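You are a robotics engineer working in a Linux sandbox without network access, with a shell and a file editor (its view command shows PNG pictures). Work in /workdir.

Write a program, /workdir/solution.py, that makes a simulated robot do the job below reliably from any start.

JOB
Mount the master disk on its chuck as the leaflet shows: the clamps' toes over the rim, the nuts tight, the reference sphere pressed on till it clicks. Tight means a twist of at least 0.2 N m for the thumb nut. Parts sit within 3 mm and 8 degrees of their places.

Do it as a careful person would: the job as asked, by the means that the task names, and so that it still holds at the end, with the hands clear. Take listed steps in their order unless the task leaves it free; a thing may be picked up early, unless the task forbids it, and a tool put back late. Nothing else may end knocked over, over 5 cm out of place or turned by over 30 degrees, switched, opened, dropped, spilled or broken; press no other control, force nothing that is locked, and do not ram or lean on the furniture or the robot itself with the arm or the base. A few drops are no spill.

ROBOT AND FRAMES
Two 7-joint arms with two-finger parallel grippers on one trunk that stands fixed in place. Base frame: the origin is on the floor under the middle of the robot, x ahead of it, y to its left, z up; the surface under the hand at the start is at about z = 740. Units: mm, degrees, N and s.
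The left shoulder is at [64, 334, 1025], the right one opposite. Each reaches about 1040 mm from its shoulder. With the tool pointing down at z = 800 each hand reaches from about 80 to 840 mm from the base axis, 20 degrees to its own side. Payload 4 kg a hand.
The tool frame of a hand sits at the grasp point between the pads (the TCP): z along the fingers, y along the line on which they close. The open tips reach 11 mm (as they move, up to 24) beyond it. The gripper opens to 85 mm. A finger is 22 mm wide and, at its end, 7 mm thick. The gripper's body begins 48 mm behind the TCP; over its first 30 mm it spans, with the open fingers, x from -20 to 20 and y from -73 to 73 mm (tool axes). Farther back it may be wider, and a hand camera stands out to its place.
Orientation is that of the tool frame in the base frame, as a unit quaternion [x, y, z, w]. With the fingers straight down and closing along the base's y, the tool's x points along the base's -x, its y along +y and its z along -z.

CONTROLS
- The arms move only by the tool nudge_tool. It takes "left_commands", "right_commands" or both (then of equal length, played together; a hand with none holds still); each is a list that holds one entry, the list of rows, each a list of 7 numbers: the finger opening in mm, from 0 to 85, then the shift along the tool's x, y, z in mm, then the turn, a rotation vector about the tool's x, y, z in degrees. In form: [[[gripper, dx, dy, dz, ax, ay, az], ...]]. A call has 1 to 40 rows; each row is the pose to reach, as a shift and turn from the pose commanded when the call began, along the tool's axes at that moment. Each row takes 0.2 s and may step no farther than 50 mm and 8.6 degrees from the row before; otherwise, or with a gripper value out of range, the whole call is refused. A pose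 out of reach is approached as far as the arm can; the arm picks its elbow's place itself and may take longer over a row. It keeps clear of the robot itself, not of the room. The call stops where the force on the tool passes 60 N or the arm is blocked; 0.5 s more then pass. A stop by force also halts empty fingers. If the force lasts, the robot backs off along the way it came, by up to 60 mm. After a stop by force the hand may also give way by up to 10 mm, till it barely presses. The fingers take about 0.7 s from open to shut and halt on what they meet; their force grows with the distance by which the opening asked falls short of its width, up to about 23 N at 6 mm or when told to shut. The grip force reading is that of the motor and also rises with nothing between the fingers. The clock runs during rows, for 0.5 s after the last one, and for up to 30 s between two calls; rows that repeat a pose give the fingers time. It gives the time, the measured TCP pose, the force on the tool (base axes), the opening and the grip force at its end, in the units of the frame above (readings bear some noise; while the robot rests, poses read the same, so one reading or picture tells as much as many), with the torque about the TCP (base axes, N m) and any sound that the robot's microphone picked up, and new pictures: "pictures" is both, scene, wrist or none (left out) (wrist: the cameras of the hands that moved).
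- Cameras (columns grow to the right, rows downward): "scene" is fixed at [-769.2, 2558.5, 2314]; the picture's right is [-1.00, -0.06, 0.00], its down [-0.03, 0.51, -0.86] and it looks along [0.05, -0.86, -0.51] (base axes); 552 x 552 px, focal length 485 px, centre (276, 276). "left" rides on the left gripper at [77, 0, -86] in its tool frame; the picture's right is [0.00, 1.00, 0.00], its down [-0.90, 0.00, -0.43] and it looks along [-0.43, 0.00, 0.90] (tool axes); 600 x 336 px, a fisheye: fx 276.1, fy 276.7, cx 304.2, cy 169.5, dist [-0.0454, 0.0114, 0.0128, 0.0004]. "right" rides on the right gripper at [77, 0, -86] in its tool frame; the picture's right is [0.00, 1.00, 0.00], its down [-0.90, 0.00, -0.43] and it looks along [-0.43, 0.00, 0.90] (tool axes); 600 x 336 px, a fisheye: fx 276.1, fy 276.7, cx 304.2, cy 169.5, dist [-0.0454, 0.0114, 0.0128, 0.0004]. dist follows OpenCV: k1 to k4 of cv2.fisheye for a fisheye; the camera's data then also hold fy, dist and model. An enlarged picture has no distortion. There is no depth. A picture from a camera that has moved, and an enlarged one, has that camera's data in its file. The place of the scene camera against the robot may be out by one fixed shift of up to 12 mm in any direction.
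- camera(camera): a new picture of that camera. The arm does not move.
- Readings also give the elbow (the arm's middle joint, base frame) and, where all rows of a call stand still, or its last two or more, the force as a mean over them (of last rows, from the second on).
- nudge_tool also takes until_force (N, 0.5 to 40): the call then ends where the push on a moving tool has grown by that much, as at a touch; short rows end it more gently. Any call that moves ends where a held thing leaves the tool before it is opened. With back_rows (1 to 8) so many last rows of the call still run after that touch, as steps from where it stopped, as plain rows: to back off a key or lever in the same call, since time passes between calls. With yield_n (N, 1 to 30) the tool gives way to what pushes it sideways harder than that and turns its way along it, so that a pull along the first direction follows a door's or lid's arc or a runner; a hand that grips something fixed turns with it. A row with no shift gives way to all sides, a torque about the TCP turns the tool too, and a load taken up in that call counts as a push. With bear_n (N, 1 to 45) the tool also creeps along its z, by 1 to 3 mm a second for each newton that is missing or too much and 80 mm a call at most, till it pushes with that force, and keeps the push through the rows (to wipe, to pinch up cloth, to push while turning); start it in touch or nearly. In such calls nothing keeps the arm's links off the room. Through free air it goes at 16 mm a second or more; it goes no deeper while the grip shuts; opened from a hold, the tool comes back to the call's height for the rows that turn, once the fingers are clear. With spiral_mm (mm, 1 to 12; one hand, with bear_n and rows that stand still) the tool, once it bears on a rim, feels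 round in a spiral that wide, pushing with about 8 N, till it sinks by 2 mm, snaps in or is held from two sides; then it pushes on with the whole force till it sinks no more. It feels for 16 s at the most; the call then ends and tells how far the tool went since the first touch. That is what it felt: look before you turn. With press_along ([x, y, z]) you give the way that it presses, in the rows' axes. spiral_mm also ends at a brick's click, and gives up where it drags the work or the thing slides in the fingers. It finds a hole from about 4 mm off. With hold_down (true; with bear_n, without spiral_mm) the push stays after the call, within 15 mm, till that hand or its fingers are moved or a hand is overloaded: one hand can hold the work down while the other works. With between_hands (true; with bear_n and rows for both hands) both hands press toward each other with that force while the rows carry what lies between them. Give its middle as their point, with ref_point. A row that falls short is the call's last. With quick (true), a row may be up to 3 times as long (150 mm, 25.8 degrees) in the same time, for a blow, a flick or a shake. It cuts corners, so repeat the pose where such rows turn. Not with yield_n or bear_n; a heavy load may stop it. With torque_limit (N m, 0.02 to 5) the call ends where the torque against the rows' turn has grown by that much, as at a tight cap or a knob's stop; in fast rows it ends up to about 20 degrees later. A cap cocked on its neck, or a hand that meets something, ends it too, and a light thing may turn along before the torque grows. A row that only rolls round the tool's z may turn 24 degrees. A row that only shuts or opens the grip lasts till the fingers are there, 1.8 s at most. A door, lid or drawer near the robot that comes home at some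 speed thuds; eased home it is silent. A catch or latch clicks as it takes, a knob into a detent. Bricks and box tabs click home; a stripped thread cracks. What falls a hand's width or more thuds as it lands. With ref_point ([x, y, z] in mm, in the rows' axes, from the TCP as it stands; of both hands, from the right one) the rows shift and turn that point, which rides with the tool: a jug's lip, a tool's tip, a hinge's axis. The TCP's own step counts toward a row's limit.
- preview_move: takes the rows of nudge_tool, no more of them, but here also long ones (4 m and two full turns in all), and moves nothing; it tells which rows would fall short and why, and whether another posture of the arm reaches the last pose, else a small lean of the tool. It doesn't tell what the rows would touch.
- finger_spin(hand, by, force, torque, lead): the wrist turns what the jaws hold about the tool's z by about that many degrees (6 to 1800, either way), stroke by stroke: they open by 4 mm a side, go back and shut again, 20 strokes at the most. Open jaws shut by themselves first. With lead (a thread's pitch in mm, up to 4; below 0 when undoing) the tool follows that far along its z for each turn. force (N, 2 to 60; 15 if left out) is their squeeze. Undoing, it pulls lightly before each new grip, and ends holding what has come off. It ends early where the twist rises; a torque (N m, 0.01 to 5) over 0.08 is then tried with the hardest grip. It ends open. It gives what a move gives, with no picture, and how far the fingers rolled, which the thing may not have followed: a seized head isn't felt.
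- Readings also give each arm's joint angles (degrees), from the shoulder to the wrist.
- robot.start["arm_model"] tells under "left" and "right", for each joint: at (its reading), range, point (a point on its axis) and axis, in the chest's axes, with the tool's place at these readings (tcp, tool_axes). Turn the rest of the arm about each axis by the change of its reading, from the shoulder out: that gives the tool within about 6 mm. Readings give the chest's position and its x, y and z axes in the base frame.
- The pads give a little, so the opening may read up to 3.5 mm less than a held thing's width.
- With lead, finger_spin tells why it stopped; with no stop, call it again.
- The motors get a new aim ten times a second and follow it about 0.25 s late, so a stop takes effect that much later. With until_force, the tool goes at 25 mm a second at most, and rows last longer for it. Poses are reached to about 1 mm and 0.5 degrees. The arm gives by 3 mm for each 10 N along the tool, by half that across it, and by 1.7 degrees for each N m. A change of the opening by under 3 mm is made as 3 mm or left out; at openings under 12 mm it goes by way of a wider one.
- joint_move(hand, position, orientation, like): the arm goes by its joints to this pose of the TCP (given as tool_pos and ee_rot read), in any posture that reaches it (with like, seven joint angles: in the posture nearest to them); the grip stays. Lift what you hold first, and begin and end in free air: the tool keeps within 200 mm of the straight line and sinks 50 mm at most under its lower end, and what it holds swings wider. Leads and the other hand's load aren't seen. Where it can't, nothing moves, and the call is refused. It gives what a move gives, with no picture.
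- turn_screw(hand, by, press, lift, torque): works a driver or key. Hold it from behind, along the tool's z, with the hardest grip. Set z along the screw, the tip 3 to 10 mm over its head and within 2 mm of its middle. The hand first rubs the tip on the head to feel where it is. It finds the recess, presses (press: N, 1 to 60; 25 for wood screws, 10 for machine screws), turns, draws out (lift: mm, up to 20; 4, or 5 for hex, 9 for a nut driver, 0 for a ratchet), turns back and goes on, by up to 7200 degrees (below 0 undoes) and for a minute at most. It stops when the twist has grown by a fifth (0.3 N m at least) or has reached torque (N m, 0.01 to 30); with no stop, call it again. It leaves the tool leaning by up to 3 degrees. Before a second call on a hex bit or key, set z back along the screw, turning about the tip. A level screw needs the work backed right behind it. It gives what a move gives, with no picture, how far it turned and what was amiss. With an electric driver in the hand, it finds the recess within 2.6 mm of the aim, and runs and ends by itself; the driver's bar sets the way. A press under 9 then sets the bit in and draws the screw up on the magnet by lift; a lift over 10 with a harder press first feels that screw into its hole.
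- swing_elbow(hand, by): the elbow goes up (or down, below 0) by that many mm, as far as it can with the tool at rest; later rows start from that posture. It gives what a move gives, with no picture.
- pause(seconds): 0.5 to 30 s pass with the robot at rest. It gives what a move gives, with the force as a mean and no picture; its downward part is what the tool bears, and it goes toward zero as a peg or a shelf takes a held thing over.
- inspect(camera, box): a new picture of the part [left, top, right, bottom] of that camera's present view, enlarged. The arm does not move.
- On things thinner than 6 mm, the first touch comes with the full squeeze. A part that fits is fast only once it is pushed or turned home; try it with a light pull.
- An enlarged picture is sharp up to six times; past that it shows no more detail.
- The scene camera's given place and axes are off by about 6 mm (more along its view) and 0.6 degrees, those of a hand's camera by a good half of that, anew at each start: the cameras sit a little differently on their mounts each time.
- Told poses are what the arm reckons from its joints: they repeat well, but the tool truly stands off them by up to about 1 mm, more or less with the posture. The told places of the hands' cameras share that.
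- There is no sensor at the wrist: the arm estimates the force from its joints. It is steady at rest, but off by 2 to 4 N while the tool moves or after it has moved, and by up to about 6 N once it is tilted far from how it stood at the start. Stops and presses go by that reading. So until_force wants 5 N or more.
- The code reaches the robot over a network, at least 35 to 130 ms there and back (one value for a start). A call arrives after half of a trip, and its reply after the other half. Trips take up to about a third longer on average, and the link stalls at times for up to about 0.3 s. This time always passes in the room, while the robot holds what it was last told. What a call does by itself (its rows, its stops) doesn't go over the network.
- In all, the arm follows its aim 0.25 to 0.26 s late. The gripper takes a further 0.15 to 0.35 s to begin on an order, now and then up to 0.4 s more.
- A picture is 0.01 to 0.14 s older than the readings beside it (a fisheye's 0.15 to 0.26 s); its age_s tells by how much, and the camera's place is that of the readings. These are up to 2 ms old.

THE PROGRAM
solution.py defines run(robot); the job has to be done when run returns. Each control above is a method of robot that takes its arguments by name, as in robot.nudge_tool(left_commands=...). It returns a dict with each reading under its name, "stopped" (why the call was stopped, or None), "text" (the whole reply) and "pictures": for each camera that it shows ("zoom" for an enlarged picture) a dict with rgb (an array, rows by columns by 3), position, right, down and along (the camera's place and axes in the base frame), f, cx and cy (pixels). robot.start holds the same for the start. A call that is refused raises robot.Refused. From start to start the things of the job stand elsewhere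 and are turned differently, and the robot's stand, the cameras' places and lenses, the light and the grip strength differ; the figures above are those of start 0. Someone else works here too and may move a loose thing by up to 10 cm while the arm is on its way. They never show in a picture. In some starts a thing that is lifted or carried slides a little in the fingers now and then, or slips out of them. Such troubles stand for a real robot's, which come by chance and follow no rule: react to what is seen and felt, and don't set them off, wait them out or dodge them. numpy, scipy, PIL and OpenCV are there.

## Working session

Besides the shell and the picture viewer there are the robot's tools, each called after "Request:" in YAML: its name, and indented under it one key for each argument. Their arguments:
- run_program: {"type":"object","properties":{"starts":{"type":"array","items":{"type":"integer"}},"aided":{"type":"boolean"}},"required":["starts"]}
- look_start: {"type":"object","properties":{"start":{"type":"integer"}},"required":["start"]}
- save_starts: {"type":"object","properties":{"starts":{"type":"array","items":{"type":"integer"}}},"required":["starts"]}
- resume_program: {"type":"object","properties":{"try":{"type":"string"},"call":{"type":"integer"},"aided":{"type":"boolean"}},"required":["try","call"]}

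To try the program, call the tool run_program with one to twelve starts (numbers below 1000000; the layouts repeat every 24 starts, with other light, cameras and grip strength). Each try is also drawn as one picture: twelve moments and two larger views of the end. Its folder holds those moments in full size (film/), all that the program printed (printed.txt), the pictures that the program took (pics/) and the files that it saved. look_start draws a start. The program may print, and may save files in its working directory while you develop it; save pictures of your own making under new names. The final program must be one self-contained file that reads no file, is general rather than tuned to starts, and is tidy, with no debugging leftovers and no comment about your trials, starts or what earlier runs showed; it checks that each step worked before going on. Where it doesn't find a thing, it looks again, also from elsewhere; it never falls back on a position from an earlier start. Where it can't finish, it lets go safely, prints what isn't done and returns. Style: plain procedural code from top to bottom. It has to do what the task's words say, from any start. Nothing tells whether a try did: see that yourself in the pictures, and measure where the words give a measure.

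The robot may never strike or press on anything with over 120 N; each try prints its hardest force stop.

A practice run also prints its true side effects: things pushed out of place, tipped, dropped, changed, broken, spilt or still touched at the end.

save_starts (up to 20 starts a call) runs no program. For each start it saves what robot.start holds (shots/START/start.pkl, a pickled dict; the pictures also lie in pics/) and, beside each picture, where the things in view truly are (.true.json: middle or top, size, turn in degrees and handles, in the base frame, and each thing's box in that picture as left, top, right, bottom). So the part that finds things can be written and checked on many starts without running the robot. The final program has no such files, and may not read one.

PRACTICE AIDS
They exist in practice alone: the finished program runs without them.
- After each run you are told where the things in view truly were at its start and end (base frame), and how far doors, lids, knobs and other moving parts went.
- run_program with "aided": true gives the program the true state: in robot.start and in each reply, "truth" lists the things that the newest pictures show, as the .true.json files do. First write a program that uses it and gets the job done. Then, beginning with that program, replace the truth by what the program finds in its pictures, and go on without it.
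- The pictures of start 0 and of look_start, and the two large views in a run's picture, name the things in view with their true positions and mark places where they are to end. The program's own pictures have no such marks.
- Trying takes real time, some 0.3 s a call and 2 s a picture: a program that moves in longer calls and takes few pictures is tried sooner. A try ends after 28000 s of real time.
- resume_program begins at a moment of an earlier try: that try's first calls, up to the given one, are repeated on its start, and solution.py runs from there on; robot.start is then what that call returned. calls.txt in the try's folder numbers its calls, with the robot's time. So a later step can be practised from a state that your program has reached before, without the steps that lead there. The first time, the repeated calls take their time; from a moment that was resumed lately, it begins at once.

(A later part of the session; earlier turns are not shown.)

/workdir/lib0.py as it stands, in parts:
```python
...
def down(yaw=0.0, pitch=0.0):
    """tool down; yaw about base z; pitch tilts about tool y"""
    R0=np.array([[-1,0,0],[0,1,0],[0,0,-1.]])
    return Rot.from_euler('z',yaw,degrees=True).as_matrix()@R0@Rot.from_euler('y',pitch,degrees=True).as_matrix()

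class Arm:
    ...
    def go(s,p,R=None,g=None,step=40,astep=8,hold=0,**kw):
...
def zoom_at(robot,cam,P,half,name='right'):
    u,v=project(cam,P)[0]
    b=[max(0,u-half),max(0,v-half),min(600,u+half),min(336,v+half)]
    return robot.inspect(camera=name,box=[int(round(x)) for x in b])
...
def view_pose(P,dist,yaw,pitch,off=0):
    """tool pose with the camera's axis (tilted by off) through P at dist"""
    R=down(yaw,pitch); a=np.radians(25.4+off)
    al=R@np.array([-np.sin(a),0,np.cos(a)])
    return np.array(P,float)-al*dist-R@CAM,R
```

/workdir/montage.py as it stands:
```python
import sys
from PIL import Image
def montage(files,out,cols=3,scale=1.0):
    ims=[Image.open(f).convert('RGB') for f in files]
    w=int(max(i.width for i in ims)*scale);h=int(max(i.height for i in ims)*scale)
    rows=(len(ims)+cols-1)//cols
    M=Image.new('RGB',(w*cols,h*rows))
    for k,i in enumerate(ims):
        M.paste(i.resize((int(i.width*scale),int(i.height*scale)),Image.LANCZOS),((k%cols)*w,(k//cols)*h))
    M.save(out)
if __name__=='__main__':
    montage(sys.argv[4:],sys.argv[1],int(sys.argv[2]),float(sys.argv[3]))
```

Request:
run_program:
  starts: [0]

```text
start 0: the program ran to its end; ended at 34 s after 26 calls; force stops 0; side effects: none; picture: runs/006_start0/film.png
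truly, at the start (base frame, mm): chuck plate middle [731.0, -366.0, 765.0], turned 96.0 degrees; disk rest middle [471.0, -362.0, 752.0], turned 180.0 degrees; disk rest middle [642.0, -191.0, 752.0], turned -172.0 degrees; disk rest middle [602.0, -222.0, 752.0], turned -175.0 degrees; master disk middle [787.0, -154.0, 762.0], turned -88.0 degrees; toe clamp middle [552.0, -428.0, 753.0], turned 175.0 degrees; toe clamp middle [572.0, -347.0, 753.0], turned 171.0 degrees; toe clamp middle [558.0, -622.0, 753.0], turned 25.0 degrees; thumb nut middle [739.0, -618.0, 747.0], turned -13.0 degrees; thumb nut middle [463.0, -540.0, 747.0], turned 152.0 degrees; thumb nut middle [742.0, -569.0, 747.0], turned 70.0 degrees; reference sphere middle [662.0, -568.0, 750.0], turned -178.0 degrees; slotted holder middle [600.0, -50.0, 757.0], turned -90.0 degrees; gold flat middle [648.0, 35.0, 768.0], turned -90.0 degrees; slotted holder middle [670.0, -50.0, 757.0], turned -90.0 degrees; blue lens middle [686.0, 35.0, 768.0], turned -90.0 degrees
truly, at the end (base frame, mm): chuck plate middle [731.0, -366.0, 765.0], turned 96.0 degrees; disk rest middle [471.0, -362.0, 752.0], turned 180.0 degrees; disk rest middle [642.0, -191.0, 752.0], turned -172.0 degrees; disk rest middle [602.0, -222.0, 752.0], turned -175.0 degrees; master disk middle [787.0, -154.0, 762.0], turned -88.0 degrees; toe clamp middle [552.0, -428.0, 753.0], turned 175.0 degrees; toe clamp middle [572.0, -347.0, 753.0], turned 171.0 degrees; toe clamp middle [558.0, -622.0, 753.0], turned 25.0 degrees; thumb nut middle [739.0, -618.0, 747.0], turned -13.0 degrees; thumb nut middle [463.0, -540.0, 747.0], turned 152.0 degrees; thumb nut middle [742.0, -569.0, 747.0], turned 70.0 degrees; reference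 sphere middle [662.0, -568.0, 750.0], turned -178.0 degrees; disk pad middle [717.0, -192.0, 744.0], turned 89.0 degrees; slotted holder middle [740.0, -50.0, 757.0], turned -90.0 degrees; slotted holder middle [810.0, -50.0, 757.0], turned -90.0 degrees; slotted holder middle [670.0, -50.0, 757.0], turned -90.0 degrees
None [ 761.06502223 -366.          921.72858241] [760.9, -366.6, 921.9]
None [ 676.91796551 -366.          877.51701746] [676.1, -366.4, 878.4]
None [ 583.85546003 -428.          830.89621872] [584.1, -427.4, 830.4]
None [ 546.05381134 -607.76308675  835.08038805] [545.8, -607.9, 835.1]
None [ 663.12602089 -564.90628304  834.09371092] [662.5, -565.0, 834.0]
None [ 444.41502966 -540.          829.08038805] [444.3, -541.1, 828.9]
None [ 452.41502966 -362.          834.08038805] [454.0, -361.8, 855.0]
None [ 756.25207991 -165.19132768  866.45242587] [756.3, -164.4, 867.2]
```

```bash
cd /workdir; ls runs/006_start0/pics/*zoom.png; python3 montage.py pics/m0.png 2 1 $(ls runs/006_start0/pics/*zoom.png | head -4); python3 montage.py pics/m1.png 3 1 $(ls runs/006_start0/pics/*zoom.png | tail -n +5)
```

```text
runs/006_start0/pics/003_zoom.png
runs/006_start0/pics/007_zoom.png
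runs/006_start0/pics/010_zoom.png
runs/006_start0/pics/014_zoom.png
runs/006_start0/pics/015_zoom.png
runs/006_start0/pics/019_zoom.png
runs/006_start0/pics/023_zoom.png
runs/006_start0/pics/026_zoom.png
runs/006_start0/pics/027_zoom.png
runs/006_start0/pics/031_zoom.png
```

View /workdir/pics/m0.png

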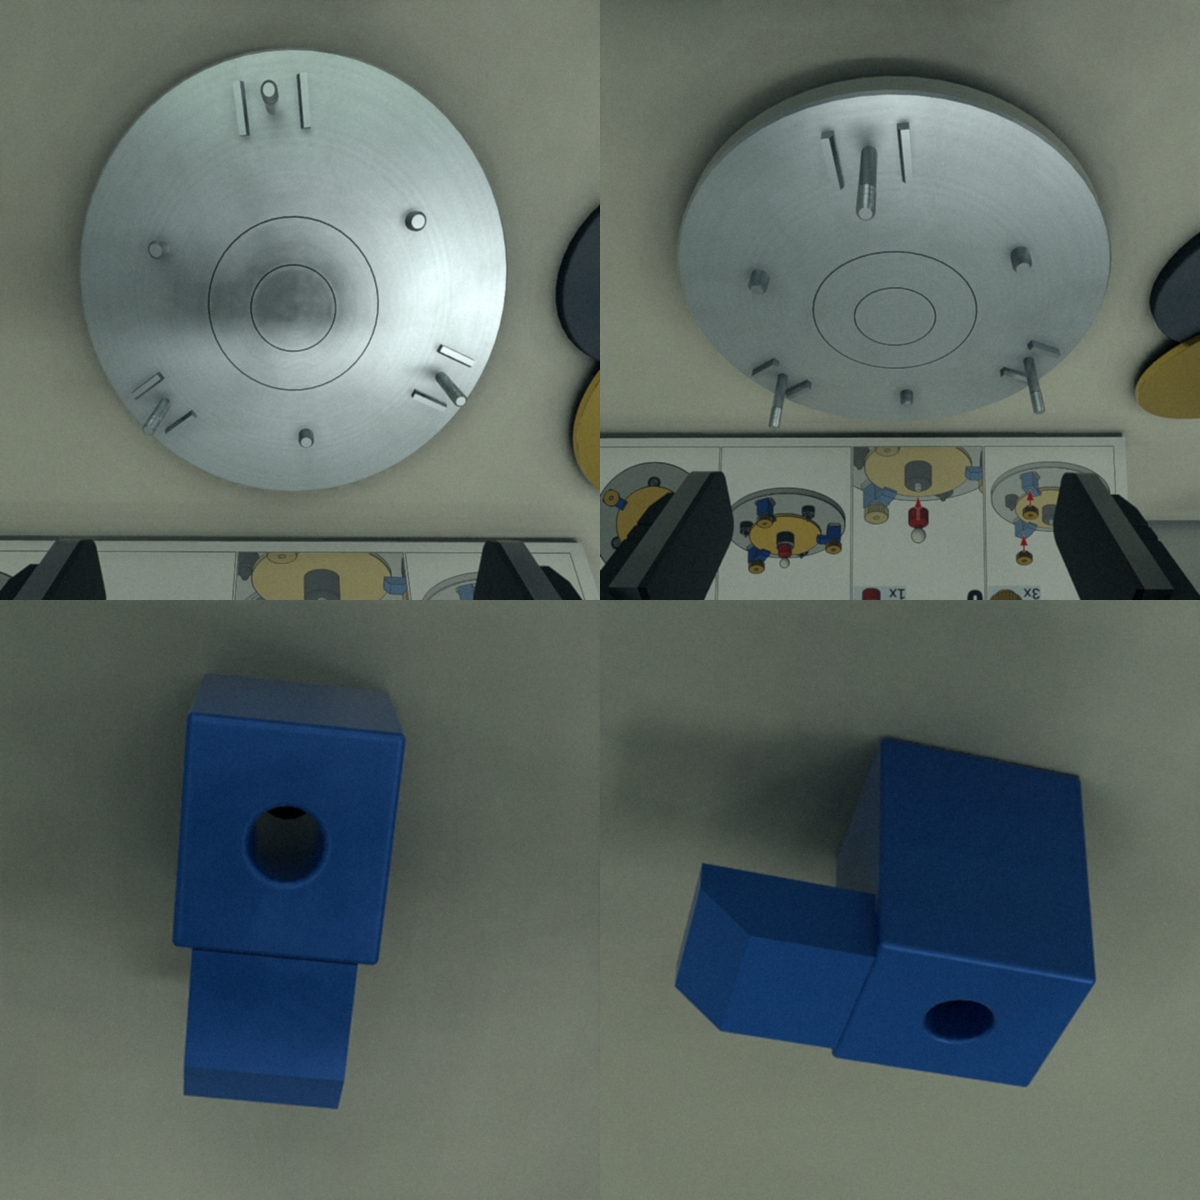

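View /workdir/pics/m1.png

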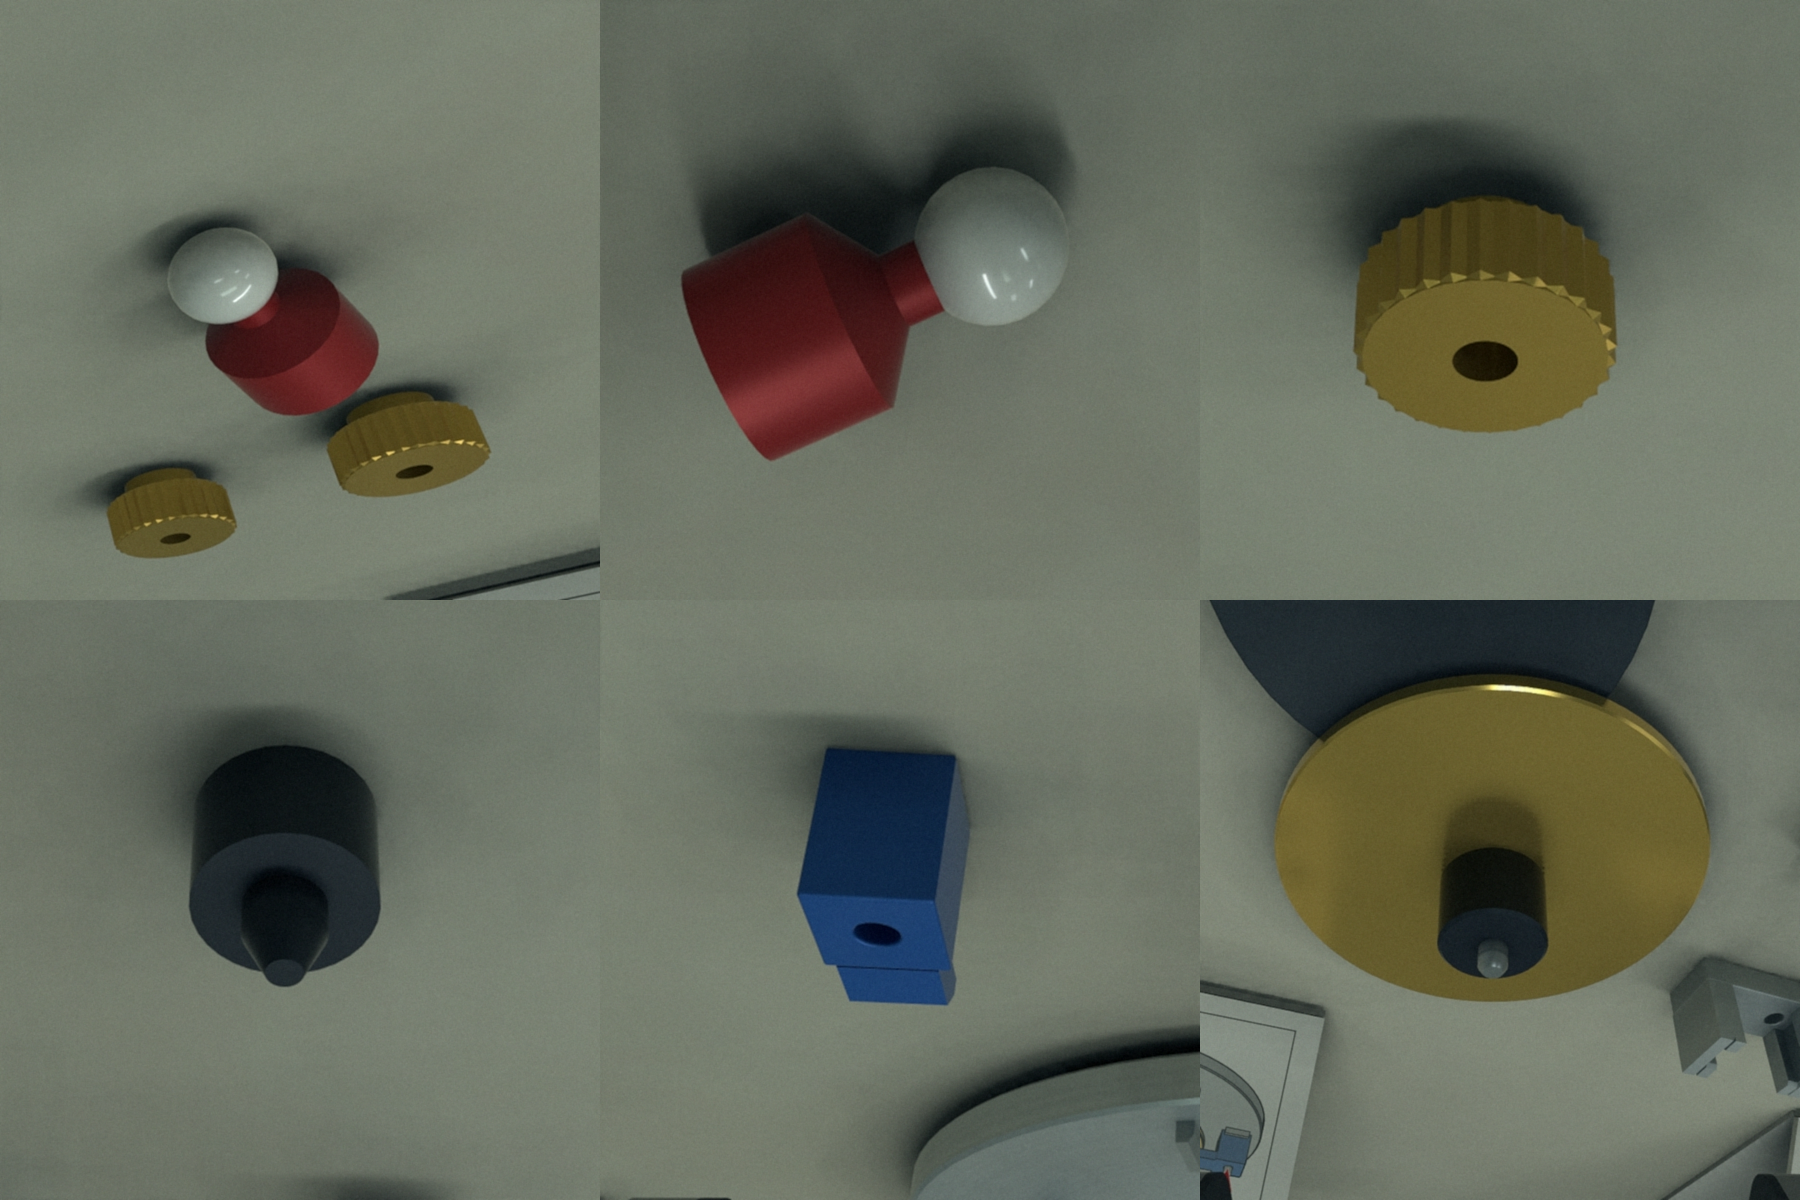

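```bash
cd /workdir; cat > ex1.py <<'E'
import pickle
def run(robot):
    a=Arm(robot)
    log=[]
    C=np.array([731,-366,750.])
    def look(P,dist,yaw,pitch,half,off=0,more=(),g=None):
        p,R=view_pose(P,dist,yaw,pitch,off)
        a.go([*a.p[:2],max(a.p[2],900)])
        a.go([*p[:2],max(p[2],900)],R,g=g)
        o=a.go(p,R,hold=2,pictures='wrist'); print(o['stopped'],p,o['right_tool_pos'])
        cam=o['pictures']['right']
        for Q,h in [(P,half),*more]:
            z=zoom_at(robot,cam,Q,h)
            log.append((o['right_tool_pos'],o['right_ee_rot'],o['right_finger_gap'],z['pictures']['zoom'],z.keys().__repr__()))
    for yaw in (0,90,180,270):
        look(C,240,yaw,0,135,-15)
    look(C,260,180,0,135,-15)
    look(C,260,90,0,135,-15)
    S=C+[-82,-8.6,18]
    look(S,150,0,-40,50,-12)
    look(S,150,60,-40,50,-12)
    look(S,150,0,0,50,-12)
    P=C+[65*np.cos(np.radians(-114)),65*np.sin(np.radians(-114)),4]
    look(P,150,60,-40,40,-12)
    look([558,-622,753],170,115,-45,50,-12,)
    look([787,-154,775],170,30,-45,50,-12,)
    a.go([*a.p[:2],950])
    a.go([500,-500,900],down(0))
    for g in (85,50,30,0):
        o=a.go(a.p,g=g,hold=5,pictures='wrist'); print(g,o['right_finger_gap'],o['right_grip_force'])
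        z=robot.inspect(camera='right',box=[170,150,440,336])
        log.append((o['right_tool_pos'],o['right_ee_rot'],o['right_finger_gap'],z['pictures']['zoom']))
    for d in ([.5,0,0],[.5,0,0],[.5,0,0],[-.5,0,0],[-.5,0,0],[-.5,0,0],[0,.3,0],[0,.3,0],[0,-.3,0],[0,-.3,0],[0,0,20],[0,0,-20],[0,0,20],[0,0,0],[0,0,0],[30,0,0],[-30,0,0],[0,30,0],[0,-30,0]):
        o=robot.nudge_tool(right_commands=[[[0,*d,0,0,0]]*2]); print(d,o['clock'],o['right_tool_pos'],o['right_ee_rot'],o['right_force'])
    pickle.dump(log,open('log.pkl','wb'))
E
cat lib0.py ex1.py > solution.py
```

```text
(no output)
```

Request:
run_program:
  starts: [0]

```text
start 0: the program ran to its end; ended at 98 s after 77 calls; force stops 0; side effects: none; picture: runs/007_start0/film.png
truly, at the start (base frame, mm): chuck plate middle [731.0, -366.0, 765.0], turned 96.0 degrees; disk rest middle [471.0, -362.0, 752.0], turned 180.0 degrees; disk rest middle [642.0, -191.0, 752.0], turned -172.0 degrees; disk rest middle [602.0, -222.0, 752.0], turned -175.0 degrees; master disk middle [787.0, -154.0, 762.0], turned -88.0 degrees; toe clamp middle [552.0, -428.0, 753.0], turned 175.0 degrees; toe clamp middle [572.0, -347.0, 753.0], turned 171.0 degrees; toe clamp middle [558.0, -622.0, 753.0], turned 25.0 degrees; thumb nut middle [739.0, -618.0, 747.0], turned -13.0 degrees; thumb nut middle [463.0, -540.0, 747.0], turned 152.0 degrees; thumb nut middle [742.0, -569.0, 747.0], turned 70.0 degrees; reference sphere middle [662.0, -568.0, 750.0], turned -178.0 degrees; slotted holder middle [600.0, -50.0, 757.0], turned -90.0 degrees; gold flat middle [648.0, 35.0, 768.0], turned -90.0 degrees; slotted holder middle [670.0, -50.0, 757.0], turned -90.0 degrees; blue lens middle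 [686.0, 35.0, 768.0], turned -90.0 degrees
truly, at the end (base frame, mm): chuck plate middle [731.0, -366.0, 765.0], turned 96.0 degrees; disk rest middle [471.0, -362.0, 752.0], turned 180.0 degrees; disk rest middle [642.0, -191.0, 752.0], turned -172.0 degrees; disk rest middle [602.0, -222.0, 752.0], turned -175.0 degrees; master disk middle [787.0, -154.0, 762.0], turned -88.0 degrees; toe clamp middle [552.0, -428.0, 753.0], turned 175.0 degrees; toe clamp middle [572.0, -347.0, 753.0], turned 171.0 degrees; toe clamp middle [558.0, -622.0, 753.0], turned 25.0 degrees; thumb nut middle [739.0, -618.0, 747.0], turned -13.0 degrees; thumb nut middle [463.0, -540.0, 747.0], turned 152.0 degrees; thumb nut middle [742.0, -569.0, 747.0], turned 70.0 degrees; reference sphere middle [662.0, -568.0, 750.0], turned -178.0 degrees; slotted holder middle [600.0, -50.0, 757.0], turned -90.0 degrees; gold flat middle [648.0, 35.0, 768.0], turned -90.0 degrees; disk pad middle [717.0, -192.0, 744.0], turned 89.0 degrees; slotted holder middle [670.0, -50.0, 757.0], turned -90.0 degrees
     900.057153  ] [764.5, -366.2, 900.4]
None [ 731.         -332.32459486  900.057153  ] [730.7, -333.1, 899.2]
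None [ 697.32459486 -366.          900.057153  ] [698.0, -366.6, 900.6]
None [ 731.         -399.67540514  900.057153  ] [731.4, -400.1, 899.7]
None [ 700.93497777 -366.          919.72858241] [700.5, -366.1, 920.7]
None [ 731.         -335.93497777  919.72858241] [731.4, -336.3, 919.2]
None [ 642.84253527 -374.6         841.04855508] [643.4, -373.7, 841.0]
None [ 645.92126764 -379.93252088  841.04855508] [646.1, -380.2, 841.2]
None [ 691.23781448 -374.6         827.91638173] [690.8, -374.7, 827.4]
None [ 701.48338584 -430.71297562  827.04855508] [701.6, -430.3, 825.9]
None [ 570.48210367 -648.76795771  835.71364298] [618.4, -564.5, 897.6]
None [ 761.42178947 -168.76758674  857.71364298] [761.7, -169.2, 858.0]
85 85.2 0.0
50 50.0 0.0
30 30.0 0.0
0 0.0 17.2
[0.5, 0, 0] 79.2 [499.6, -499.5, 899.4] [0.001, 1.0, -0.003, 0.003] [0.1, -0.8, -0.2]
[0.5, 0, 0] 80.2 [499.6, -499.5, 899.4] [0.001, 1.0, -0.003, 0.003] [0.1, -0.9, -0.1]
[0.5, 0, 0] 81.4 [498.6, -499.7, 899.5] [0.001, 1.0, -0.003, 0.003] [0.1, 0.0, -0.7]
[-0.5, 0, 0] 82.4 [498.6, -499.6, 899.4] [0.001, 1.0, -0.003, 0.003] [0.1, 0.1, -0.9]
[-0.5, 0, 0] 83.5 [499.5, -499.5, 899.3] [0.001, 1.0, -0.003, 0.002] [-1.3, 1.9, 0.4]
[-0.5, 0, 0] 84.5 [499.5, -499.6, 899.4] [0.001, 1.0, -0.003, 0.003] [-1.4, 1.8, 0.4]
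[0, 0.3, 0] 85.5 [499.5, -499.5, 899.4] [0.001, 1.0, -0.003, 0.003] [-1.3, 1.6, 0.3]
[0, 0.3, 0] 86.6 [499.7, -498.3, 899.6] [0.001, 1.0, -0.003, 0.003] [-0.7, -1.1, 1.5]
[0, -0.3, 0] 87.6 [499.6, -498.4, 899.6] [0.001, 1.0, -0.003, 0.003] [-0.6, -1.0, 1.7]
[0, -0.3, 0] 88.6 [499.7, -499.8, 899.3] [0.001, 1.0, -0.003, 0.003] [-0.5, -0.4, 0.4]
[0, 0, 20] 89.6 [500.0, -499.8, 879.5] [0.001, 1.0, -0.003, 0.002] [-0.3, 1.3, 1.5]
[0, 0, -20] 90.7 [500.3, -499.5, 899.2] [0.001, 1.0, -0.003, 0.003] [-0.6, 0.9, -0.7]
[0, 0, 20] 91.7 [499.6, -498.8, 879.4] [0.001, 1.0, -0.003, 0.002] [-1.5, 1.4, 2.0]
[0, 0, 0] 92.7 [499.6, -498.9, 879.7] [0.001, 1.0, -0.003, 0.003] [-1.5, 1.6, 1.8]
[0, 0, 0] 93.8 [499.6, -498.9, 879.6] [0.001, 1.0, -0.003, 0.003] [-1.5, 1.6, 1.8]
[30, 0, 0] 94.8 [469.9, -498.5, 879.0] [0.001, 1.0, -0.003, 0.003] [1.3, 0.4, -0.4]
[-30, 0, 0] 95.9 [499.9, -499.2, 878.7] [0.001, 1.0, -0.003, 0.002] [-1.4, 0.5, 0.1]
[0, 30, 0] 96.9 [500.1, -469.7, 879.6] [0.001, 1.0, -0.003, 0.003] [-0.7, 0.7, 0.9]
[0, -30, 0] 97.9 [499.5, -499.4, 879.5] [0.001, 1.0, -0.003, 0.002] [-1.1, 0.9, -0.5]
```

```bash
cd /workdir; ls runs/007_start0/ runs/007_start0/pics/*zoom.png; python3 montage.py pics/m0.png 3 1 $(ls runs/007_start0/pics/*zoom.png | sed -n '7,10p;12p;15p')
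```

```text
runs/007_start0/pics/005_zoom.png
runs/007_start0/pics/010_zoom.png
runs/007_start0/pics/015_zoom.png
runs/007_start0/pics/020_zoom.png
runs/007_start0/pics/025_zoom.png
runs/007_start0/pics/030_zoom.png
runs/007_start0/pics/035_zoom.png
runs/007_start0/pics/039_zoom.png
runs/007_start0/pics/045_zoom.png
runs/007_start0/pics/050_zoom.png
runs/007_start0/pics/054_zoom.png
runs/007_start0/pics/059_zoom.png
runs/007_start0/pics/065_zoom.png
runs/007_start0/pics/067_zoom.png
runs/007_start0/pics/070_zoom.png
runs/007_start0/pics/072_zoom.png

runs/007_start0/:
calls.txt
film
film.png
log.pkl
pics
printed.txt
solution.py
```

View /workdir/pics/m0.png

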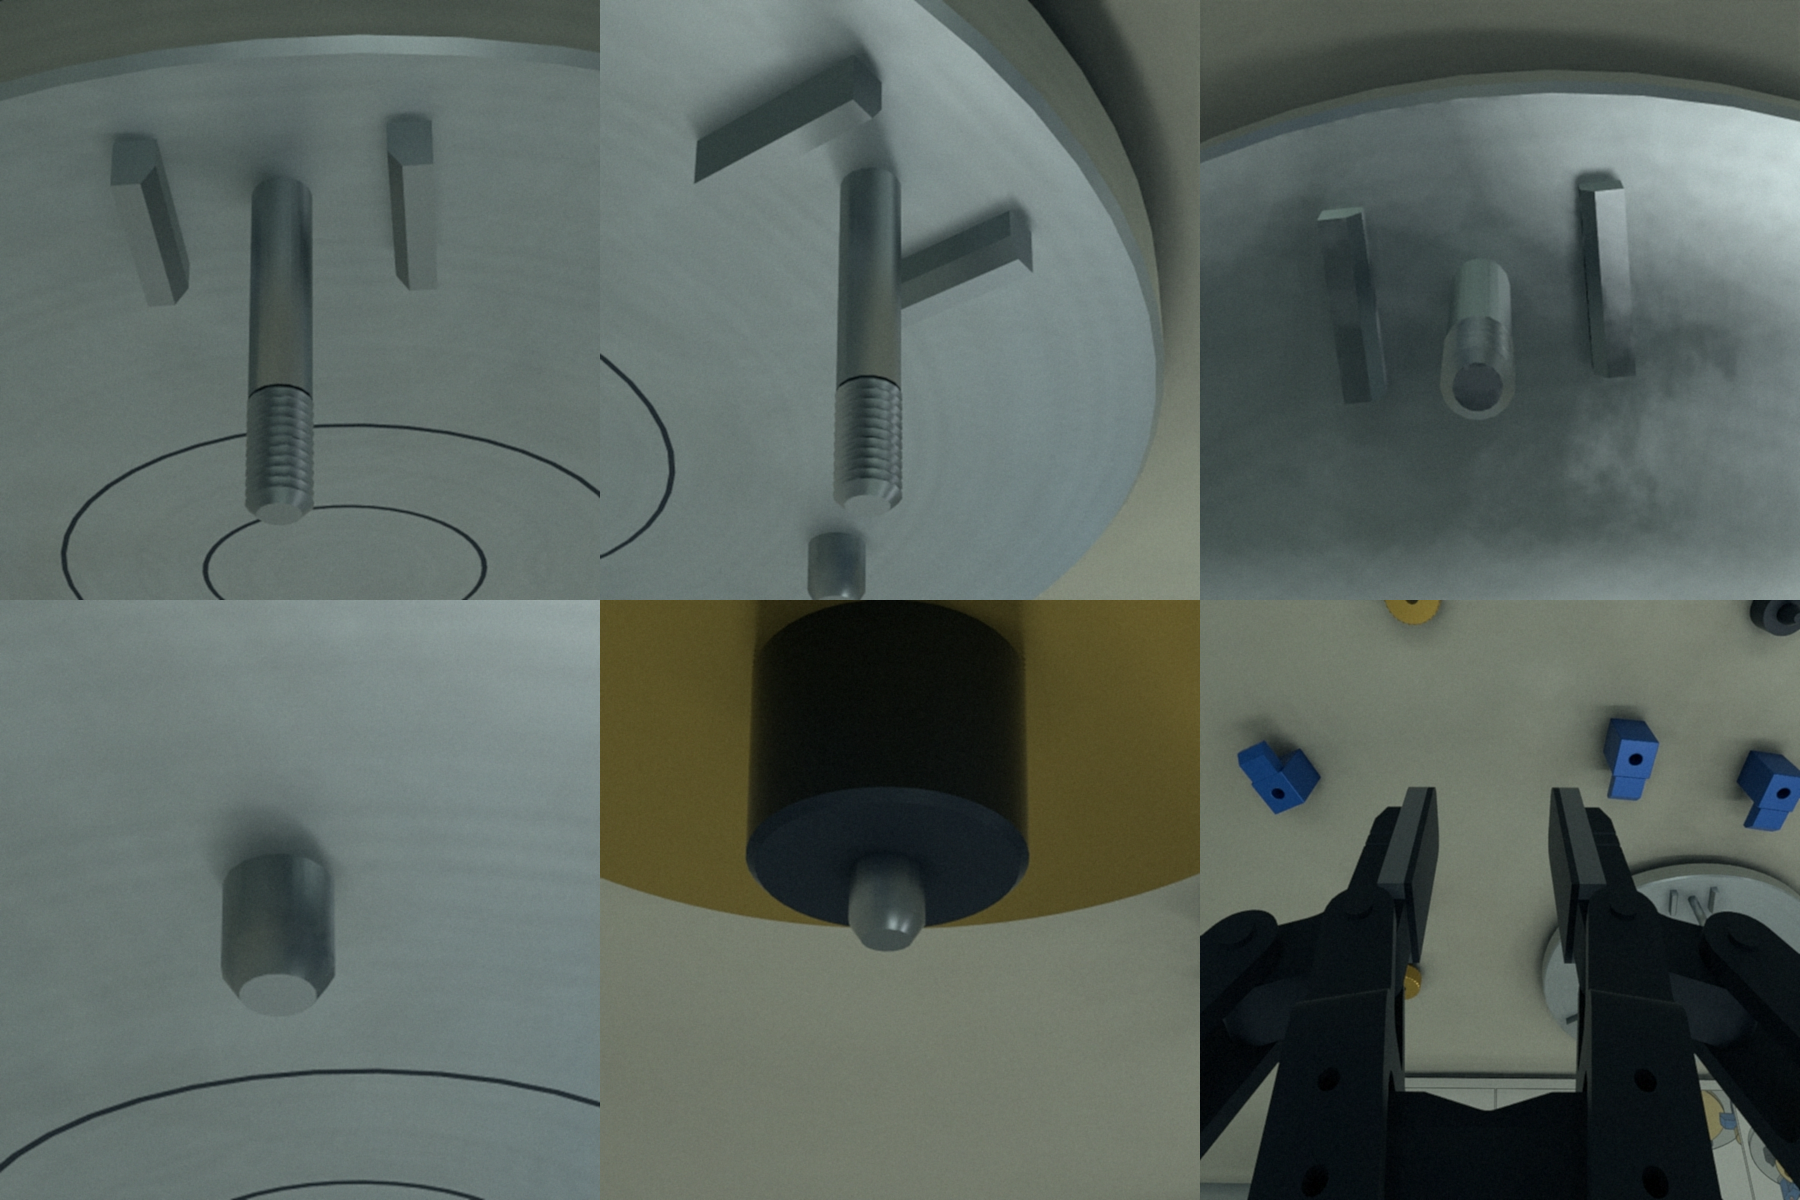

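```bash
mkdir -p /workdir/dev; cd /workdir/dev; cat > core.py <<'E'
import numpy as np, cv2
from scipy.spatial import ConvexHull
from scipy.spatial.transform import Rotation as Rot
from scipy.optimize import least_squares
from scipy.ndimage import gaussian_filter1d

def frame(xyz=(0,0,0), rotvec=(0,0,0)):
    T=np.eye(4); T[:3,:3]=Rot.from_rotvec(rotvec,degrees=True).as_matrix(); T[:3,3]=xyz
    return T
def apply(T,P): return np.asarray(P,float)@T[:3,:3].T+T[:3,3]
def ring(r,z,n=40):
    a=np.arange(n)*2*np.pi/n
    return np.c_[r*np.cos(a),r*np.sin(a),np.full(n,float(z))]
def turned(*profile,n=40): return np.vstack([ring(r,z,n) for r,z in profile])
def prism(section,y0,y1): return np.array([(x,y,z) for x,z in section for y in (y0,y1)],float)
def box(x0,x1,y0,y1,z0,z1): return prism([(x0,z0),(x0,z1),(x1,z0),(x1,z1)],y0,y1)

def shape(solids,marks=(),step=1.0):
    rows=[];planes=[]
    def add(a,b,n1,n2,sharp,signed):
        L=np.linalg.norm(b-a); n=max(1,round(L/step))
        for t in (np.arange(n)+.5)/n: rows.append([*(a+t*(b-a)),*((b-a)/L),*n1,*n2,sharp,signed,min(1,L/n/step)])
    for P in solids:
        h=ConvexHull(P); planes.append(np.unique(h.equations.round(5),axis=0)); N=h.equations[:,:3]
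        for i,(tri,nb) in enumerate(zip(h.simplices,h.neighbors)):
            for k,j in enumerate(nb):
                if j>i and N[i]@N[j]<0.99999:
                    a,b=P[np.delete(tri,k)]; add(a,b,N[i],N[j],N[i]@N[j]<0.9,0)
    for P in marks:
        for a,b in zip(P,np.roll(P,-1,0)): add(a,b,(0,0,1),(0,0,1),1,1)
    return dict(edges=np.array(rows),planes=planes,points=np.vstack(solids),solids=solids)
def hidden(P,eye,planes):
    out=np.zeros(len(P),bool)
    for eq in planes:
        a=P@eq[:,:3].T+eq[:,3]+0.12; b=(eye@eq[:,:3].T+eq[:,3]+0.12)-a
        t=-a/np.where(abs(b)<1e-9,1e-9,b)
        out|=np.where(b<0,t,0).max(1).clip(0)<np.where(b>=0,t,1).min(1).clip(None,1)
    return out
def visible(sh,T,eye,blockers=()):
    E=sh['edges']; e=apply(np.linalg.inv(T),eye); v=e-E[:,:3]
    f1=(v*E[:,6:9]).sum(1)>0; f2=(v*E[:,9:12]).sum(1)>0
    E=E[(f1!=f2)|(f1&f2&(E[:,12]>0))]
    E=E[~hidden(E[:,:3],e,sh['planes'])]
    for b,Tb in blockers:
        I=np.linalg.inv(Tb); E=E[~hidden(apply(I@T,E[:,:3]),apply(I,eye),b['planes'])]
    return E
def told(cam):
    T=np.eye(4); T[:3,:3]=Rot.from_matrix(np.c_[cam['right'],cam['down'],cam['along']]).as_matrix(); T[:3,3]=cam['position']; return T
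def pix(cam,Tc,P):
    x,y,z=((np.atleast_2d(P)-Tc[:3,3])@Tc[:3,:3]).T
    if cam.get('model')=='fisheye':
        r=np.hypot(x,y); th=np.arctan2(r,z); k=cam['dist']
        s=th*(1+k[0]*th**2+k[1]*th**4+k[2]*th**6+k[3]*th**8)/np.maximum(r,1e-9)
        return np.c_[cam['cx']+cam['f']*x*s,cam['cy']+cam['fy']*y*s]-0.5
    return np.c_[cam['cx']+cam['f']*x/z,cam['cy']+cam['f']*y/z]-0.5
def back(cam,Tc,uv,z):
    d=Tc[:3,:3]@[(uv[0]+.5-cam['cx'])/cam['f'],(uv[1]+.5-cam['cy'])/cam['f'],1]
    return Tc[:3,3]+d*(z-Tc[2,3])/d[2]
def normals(cam,Tc,T,E):
    u=pix(cam,Tc,apply(T,E[:,:3])); t=pix(cam,Tc,apply(T,E[:,:3]+0.1*E[:,3:6]))-u
    t/=np.linalg.norm(t,axis=1,keepdims=True)+1e-12
    return u,np.c_[t[:,1],-t[:,0]]
def response(cam,u,n,signed,reach):
    if 'img' not in cam: cam['img']=np.sqrt(cv2.GaussianBlur(cam['rgb'].astype(np.float32),(0,0),0.8)+8)
    s=np.arange(-reach-1,reach+1.01,0.5); t=np.c_[-n[:,1],n[:,0]]; prof=0
    for k in (-2,-1,0,1,2):
        q=(u[:,None]+s[None,:,None]*n[:,None]+k*t[:,None]).astype(np.float32)
        prof=prof+cv2.remap(cam['img'],q[...,0],q[...,1],cv2.INTER_LINEAR,borderMode=cv2.BORDER_REPLICATE)/5
    g=prof[:,4:]-prof[:,:-4]
    return s[2:-2],np.where(signed[:,None]>0,-g.mean(2).clip(None,0)*1.7,np.linalg.norm(g,axis=2))
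def match(cam,Tc,T,E,reach):
    u,n=normals(cam,Tc,T,E); h,w=cam['rgb'].shape[:2]
    ok=(u>4).all(1)&(u[:,0]<w-5)&(u[:,1]<h-5); E,u,n=E[ok],u[ok],n[ok]
    if not len(E): return E,u,n,np.zeros(0)
    s,g=response(cam,u,n,E[:,13],reach+1)
    peak=(g[:,1:-1]>=g[:,:-2])&(g[:,1:-1]>g[:,2:])
    sc=peak*np.sqrt(g[:,1:-1])*np.exp(-.5*(s[1:-1]/reach)**2)
    k=sc.argmax(1)+1; i=np.arange(len(k)); a,b,c=g[i,k-1],g[i,k],g[i,k+1]
    off=s[k]+0.25*((a-c)/np.minimum(a-2*b+c,-1e-9)).clip(-1,1)
    wt=peak.any(1)*E[:,14]*((b-0.15)/0.7).clip(0,1)
    return E,u+off[:,None]*n,n,wt
def draw(cam,Tc,items,scale=1,img=None):
    im=cam['rgb'].copy() if img is None else img
    im=cv2.resize(im,None,fx=scale,fy=scale,interpolation=cv2.INTER_CUBIC) if scale!=1 else im
    for sh,T,bl in items:
        E=visible(sh,T,Tc[:3,3],bl)
        for u in pix(cam,Tc,apply(T,E[:,:3])):
            if abs(u).max()<3000: cv2.circle(im,tuple(int(round(((x+.5)*scale-.5)*16)) for x in u),12,(255,0,255),-1,cv2.LINE_AA,4)
    return im
E
cat > m1.py <<'E'
from core import *
import pickle
from PIL import Image
log=pickle.load(open('../runs/007_start0/log.pkl','rb'))
print(log[0][4])
cams=[l[3] for l in log]
for l in log[:4]:
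    Tt=np.eye(4);Tt[:3,:3]=Rot.from_quat(l[1]).as_matrix();Tt[:3,3]=l[0]
    M=np.linalg.inv(Tt)@told(l[3]); print(M[:3,3].round(2),Rot.from_matrix(M[:3,:3]).as_euler('ZYX',degrees=True).round(2),M[:3,2].round(4),l[3]['f'])
c=cams[0];Tc=told(c)
Image.fromarray(np.hstack([cams[0]['rgb'],cams[1]['rgb'],cams[2]['rgb']])).save('../pics/m0.png')
c=cams[8];Tc=told(c)
for nm,uv,z in (('studtop',(277,386),790),('rail1',(145,403),754),('rail1',(170,401),754),('rail',(120,218),754),('rail2',(408,377),754),('rail2',(435,376),754),('rail2',(422,188),754),('rim',(280,70),749),('rim',(280,93),750)):
    print(nm,back(c,Tc,uv,z).round(2))
c=cams[9];Tc=told(c)
for uv,z in (((222,280),752),((333,280),752),((238,394),760),((317,394),760),((277,394),760),((277,254),750),((277,471),750),((277,582),750)): print(back(c,Tc,uv,z).round(2))
E
python3 m1.py
```

```text
dict_keys(['stopped', 'text', '1.69 times; it has an f, cx and cy of its own', 'pictures'])
[ 76.6  -0.4 -85. ] [ 9.001e+01 -7.000e-02 -2.538e+01] [-0.4286 -0.0012  0.9035] 466.7
[ 77.    -0.22 -84.9 ] [ 90.07   0.18 -25.41] [-0.4292  0.0023  0.9032] 466.5
[ 76.67   0.63 -84.94] [ 9.002e+01  4.000e-02 -2.564e+01] [-4.327e-01  4.000e-04  9.015e-01] 466.5
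[ 7.616e+01  3.000e-02 -8.518e+01] [ 90.    -0.13 -25.53] [-0.431  -0.0021  0.9023] 466.5
studtop [ 649.43 -376.7   790.  ]
rail1 [ 661.63 -391.08  754.  ]
rail1 [ 661.41 -388.41  754.  ]
rail [ 642.32 -392.81  754.  ]
rail2 [ 658.8  -363.16  754.  ]
rail2 [ 658.69 -360.31  754.  ]
rail2 [ 639.37 -362.38  754.  ]
rim [ 628.66 -376.62  749.  ]
rim [ 630.75 -376.62  750.  ]
[ 709.03 -429.18  752.  ]
[ 701.87 -424.99  752.  ]
[ 709.59 -425.85  760.  ]
[ 704.51 -422.87  760.  ]
[ 707.08 -424.38  760.  ]
[ 705.23 -427.54  750.  ]
[ 721.26 -400.74  750.  ]
[ 732.13 -382.54  750.  ]
```

```bash
cd /workdir; cat > ex1.py <<'E'
import pickle
def rel(o,cam):
    Tt=np.eye(4);Tt[:3,:3]=Rot.from_quat(o['right_ee_rot']).as_matrix();Tt[:3,3]=o['right_tool_pos']
    Tc=np.eye(4);Tc[:3,:3]=np.c_[cam['right'],cam['down'],cam['along']];Tc[:3,3]=cam['position']
    M=np.linalg.inv(Tt)@Tc
    return M[:3,3].round(2),Rot.from_matrix(M[:3,:3]).as_euler('ZYX',degrees=True).round(2),cam['position'],o['right_tool_pos']
def run(robot):
    a=Arm(robot)
    print(rel(robot.start,robot.start['pictures']['right']))
    for p,yaw in (([600,-400,950],0),([600,-400,950],90),([600,-400,950],180),([600,-400,900],180),([700,-400,900],180),([500,-500,900],0)):
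        o=a.go(p,down(yaw),hold=2,pictures='wrist'); print('A',*rel(o,o['pictures']['right']),o['right_joint angles'])
        o=robot.pause(seconds=0.5); print('  ',o['right_tool_pos'],o['right_ee_rot'])
        z=robot.camera(camera='right'); print('B',*rel(o,z['pictures']['right']),list(z.keys()))
        o=robot.pause(seconds=0.5); print('  ',o['right_tool_pos'],o['right_ee_rot'])
    print(robot.preview_move(right_commands=[[[85,0,0,0,0,0,100]]]))
    print(robot.preview_move(right_commands=[[[85,0,0,0,0,0,-100],[85,-600,0,0,0,0,0]]]))
E
cat lib0.py ex1.py > solution.py
```

```text
(no output)
```

Request:
run_program:
  starts: [0]

```text
start 0: the program ran to its end; ended at 33 s after 26 calls; force stops 0; side effects: none; picture: runs/008_start0/film.png
truly, at the start (base frame, mm): chuck plate middle [731.0, -366.0, 765.0], turned 96.0 degrees; disk rest middle [471.0, -362.0, 752.0], turned 180.0 degrees; disk rest middle [642.0, -191.0, 752.0], turned -172.0 degrees; disk rest middle [602.0, -222.0, 752.0], turned -175.0 degrees; master disk middle [787.0, -154.0, 762.0], turned -88.0 degrees; toe clamp middle [552.0, -428.0, 753.0], turned 175.0 degrees; toe clamp middle [572.0, -347.0, 753.0], turned 171.0 degrees; toe clamp middle [558.0, -622.0, 753.0], turned 25.0 degrees; thumb nut middle [739.0, -618.0, 747.0], turned -13.0 degrees; thumb nut middle [463.0, -540.0, 747.0], turned 152.0 degrees; thumb nut middle [742.0, -569.0, 747.0], turned 70.0 degrees; reference sphere middle [662.0, -568.0, 750.0], turned -178.0 degrees; slotted holder middle [600.0, -50.0, 757.0], turned -90.0 degrees; gold flat middle [648.0, 35.0, 768.0], turned -90.0 degrees; slotted holder middle [670.0, -50.0, 757.0], turned -90.0 degrees; blue lens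 middle [686.0, 35.0, 768.0], turned -90.0 degrees
truly, at the end (base frame, mm): chuck plate middle [731.0, -366.0, 765.0], turned 96.0 degrees; disk rest middle [471.0, -362.0, 752.0], turned 180.0 degrees; disk rest middle [642.0, -191.0, 752.0], turned -172.0 degrees; disk rest middle [602.0, -222.0, 752.0], turned -175.0 degrees; master disk middle [787.0, -154.0, 762.0], turned -88.0 degrees; toe clamp middle [552.0, -428.0, 753.0], turned 175.0 degrees; toe clamp middle [572.0, -347.0, 753.0], turned 171.0 degrees; toe clamp middle [558.0, -622.0, 753.0], turned 25.0 degrees; thumb nut middle [739.0, -618.0, 747.0], turned -13.0 degrees; thumb nut middle [463.0, -540.0, 747.0], turned 152.0 degrees; thumb nut middle [742.0, -569.0, 747.0], turned 70.0 degrees; reference sphere middle [662.0, -568.0, 750.0], turned -178.0 degrees; slotted holder middle [600.0, -50.0, 757.0], turned -90.0 degrees; gold flat middle [648.0, 35.0, 768.0], turned -90.0 degrees; slotted holder middle [670.0, -50.0, 757.0], turned -90.0 degrees; blue lens middle [686.0, 35.0, 768.0], turned -90.0 degrees
8.501e+01] [ 89.94   0.1  -25.41] [ 599.4 -477.7 1034.8] [599.7, -400.3, 949.9] ['stopped', 'text', 'taken', 'pictures']
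   [599.6, -400.3, 949.9] [-0.706, 0.708, 0.0, 0.001]
A [ 76.8    0.71 -85.  ] [ 9.005e+01  9.000e-02 -2.562e+01] [ 677.3 -400.  1034.5] [600.5, -399.6, 949.5] [-17.9, 37.9, -19.4, 72.8, 12.4, 71.4, -1.4]
   [600.5, -399.8, 949.8] [1.0, 0.001, 0.0, 0.0]
B [ 76.8    0.45 -85.1 ] [ 89.99   0.09 -25.58] [ 677.3 -400.1 1034.9] [600.5, -399.8, 949.8] ['stopped', 'text', 'taken', 'pictures']
   [600.5, -399.8, 949.7] [1.0, 0.001, 0.0, 0.0]
A [ 76.8    0.55 -84.9 ] [ 89.99   0.11 -25.6 ] [ 676.4 -400.5  986. ] [599.6, -400.1, 901.1] [-17.7, 40.4, -18.4, 77.5, 13.2, 64.1, -2.2]
   [599.6, -400.1, 901.2] [1.0, 0.001, 0.0, 0.0]
B [ 76.8    0.55 -84.9 ] [ 89.99   0.1  -25.59] [ 676.4 -400.5  986.1] [599.6, -400.1, 901.2] ['stopped', 'text', 'taken', 'pictures']
   [599.6, -400.1, 901.2] [1.0, 0.001, 0.0, 0.0]
A [ 76.44   0.49 -84.85] [ 89.92   0.09 -25.61] [ 776.7 -402.2  985. ] [700.1, -401.1, 900.3] [-12.2, 54.4, -16.2, 48.5, 13.4, 78.6, -0.4]
   [699.9, -400.9, 899.9] [1.0, -0.003, -0.001, 0.0]
B [ 76.44   0.74 -84.85] [ 90.     0.09 -25.64] [ 776.5 -402.1  984.6] [699.9, -400.9, 899.9] ['stopped', 'text', 'taken', 'pictures']
   [699.9, -401.0, 899.9] [1.0, -0.003, -0.001, 0.0]
A [ 77.13  -0.54 -84.95] [ 9.009e+01 -8.000e-02 -2.533e+01] [ 423.1 -501.7  984.5] [500.4, -500.7, 899.7] [-3.8, 31.8, 26.8, 94.9, -16.4, 57.2, -143.7]
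   [500.5, -500.5, 899.4] [-0.003, 1.0, 0.0, 0.0]
B [ 77.31  -0.64 -84.9 ] [ 9.004e+01 -9.000e-02 -2.539e+01] [ 423.2 -501.6  984.3] [500.5, -500.5, 899.4] ['stopped', 'text', 'taken', 'pictures']
   [500.5, -500.5, 899.5] [-0.003, 1.0, 0.0, 0.0]
{'stopped': None, 'text': 'right hand would fall short: row 1 (row 1: joint 6, 7 at its end (1 is at the shoulder); short by 1.0 mm and 21.0 degrees; another posture of the arm reaches the last pose)', 'right hand would fall short': 'row 1 (row 1: joint 6, 7 at its end (1 is at the shoulder); short by 1.0 mm and 21.0 degrees; another posture of the arm reaches the last pose)', 'pictures': {}}
{'stopped': None, 'text': 'right hand would fall short: row 2 (row 2: joint 4 at its end (1 is at the shoulder); short by 347.0 mm and 58.0 degrees; no clear posture reaches the last pose from here)', 'right hand would fall short': 'row 2 (row 2: joint 4 at its end (1 is at the shoulder); short by 347.0 mm and 58.0 degrees; no clear posture reaches the last pose from here)', 'pictures': {}}
```

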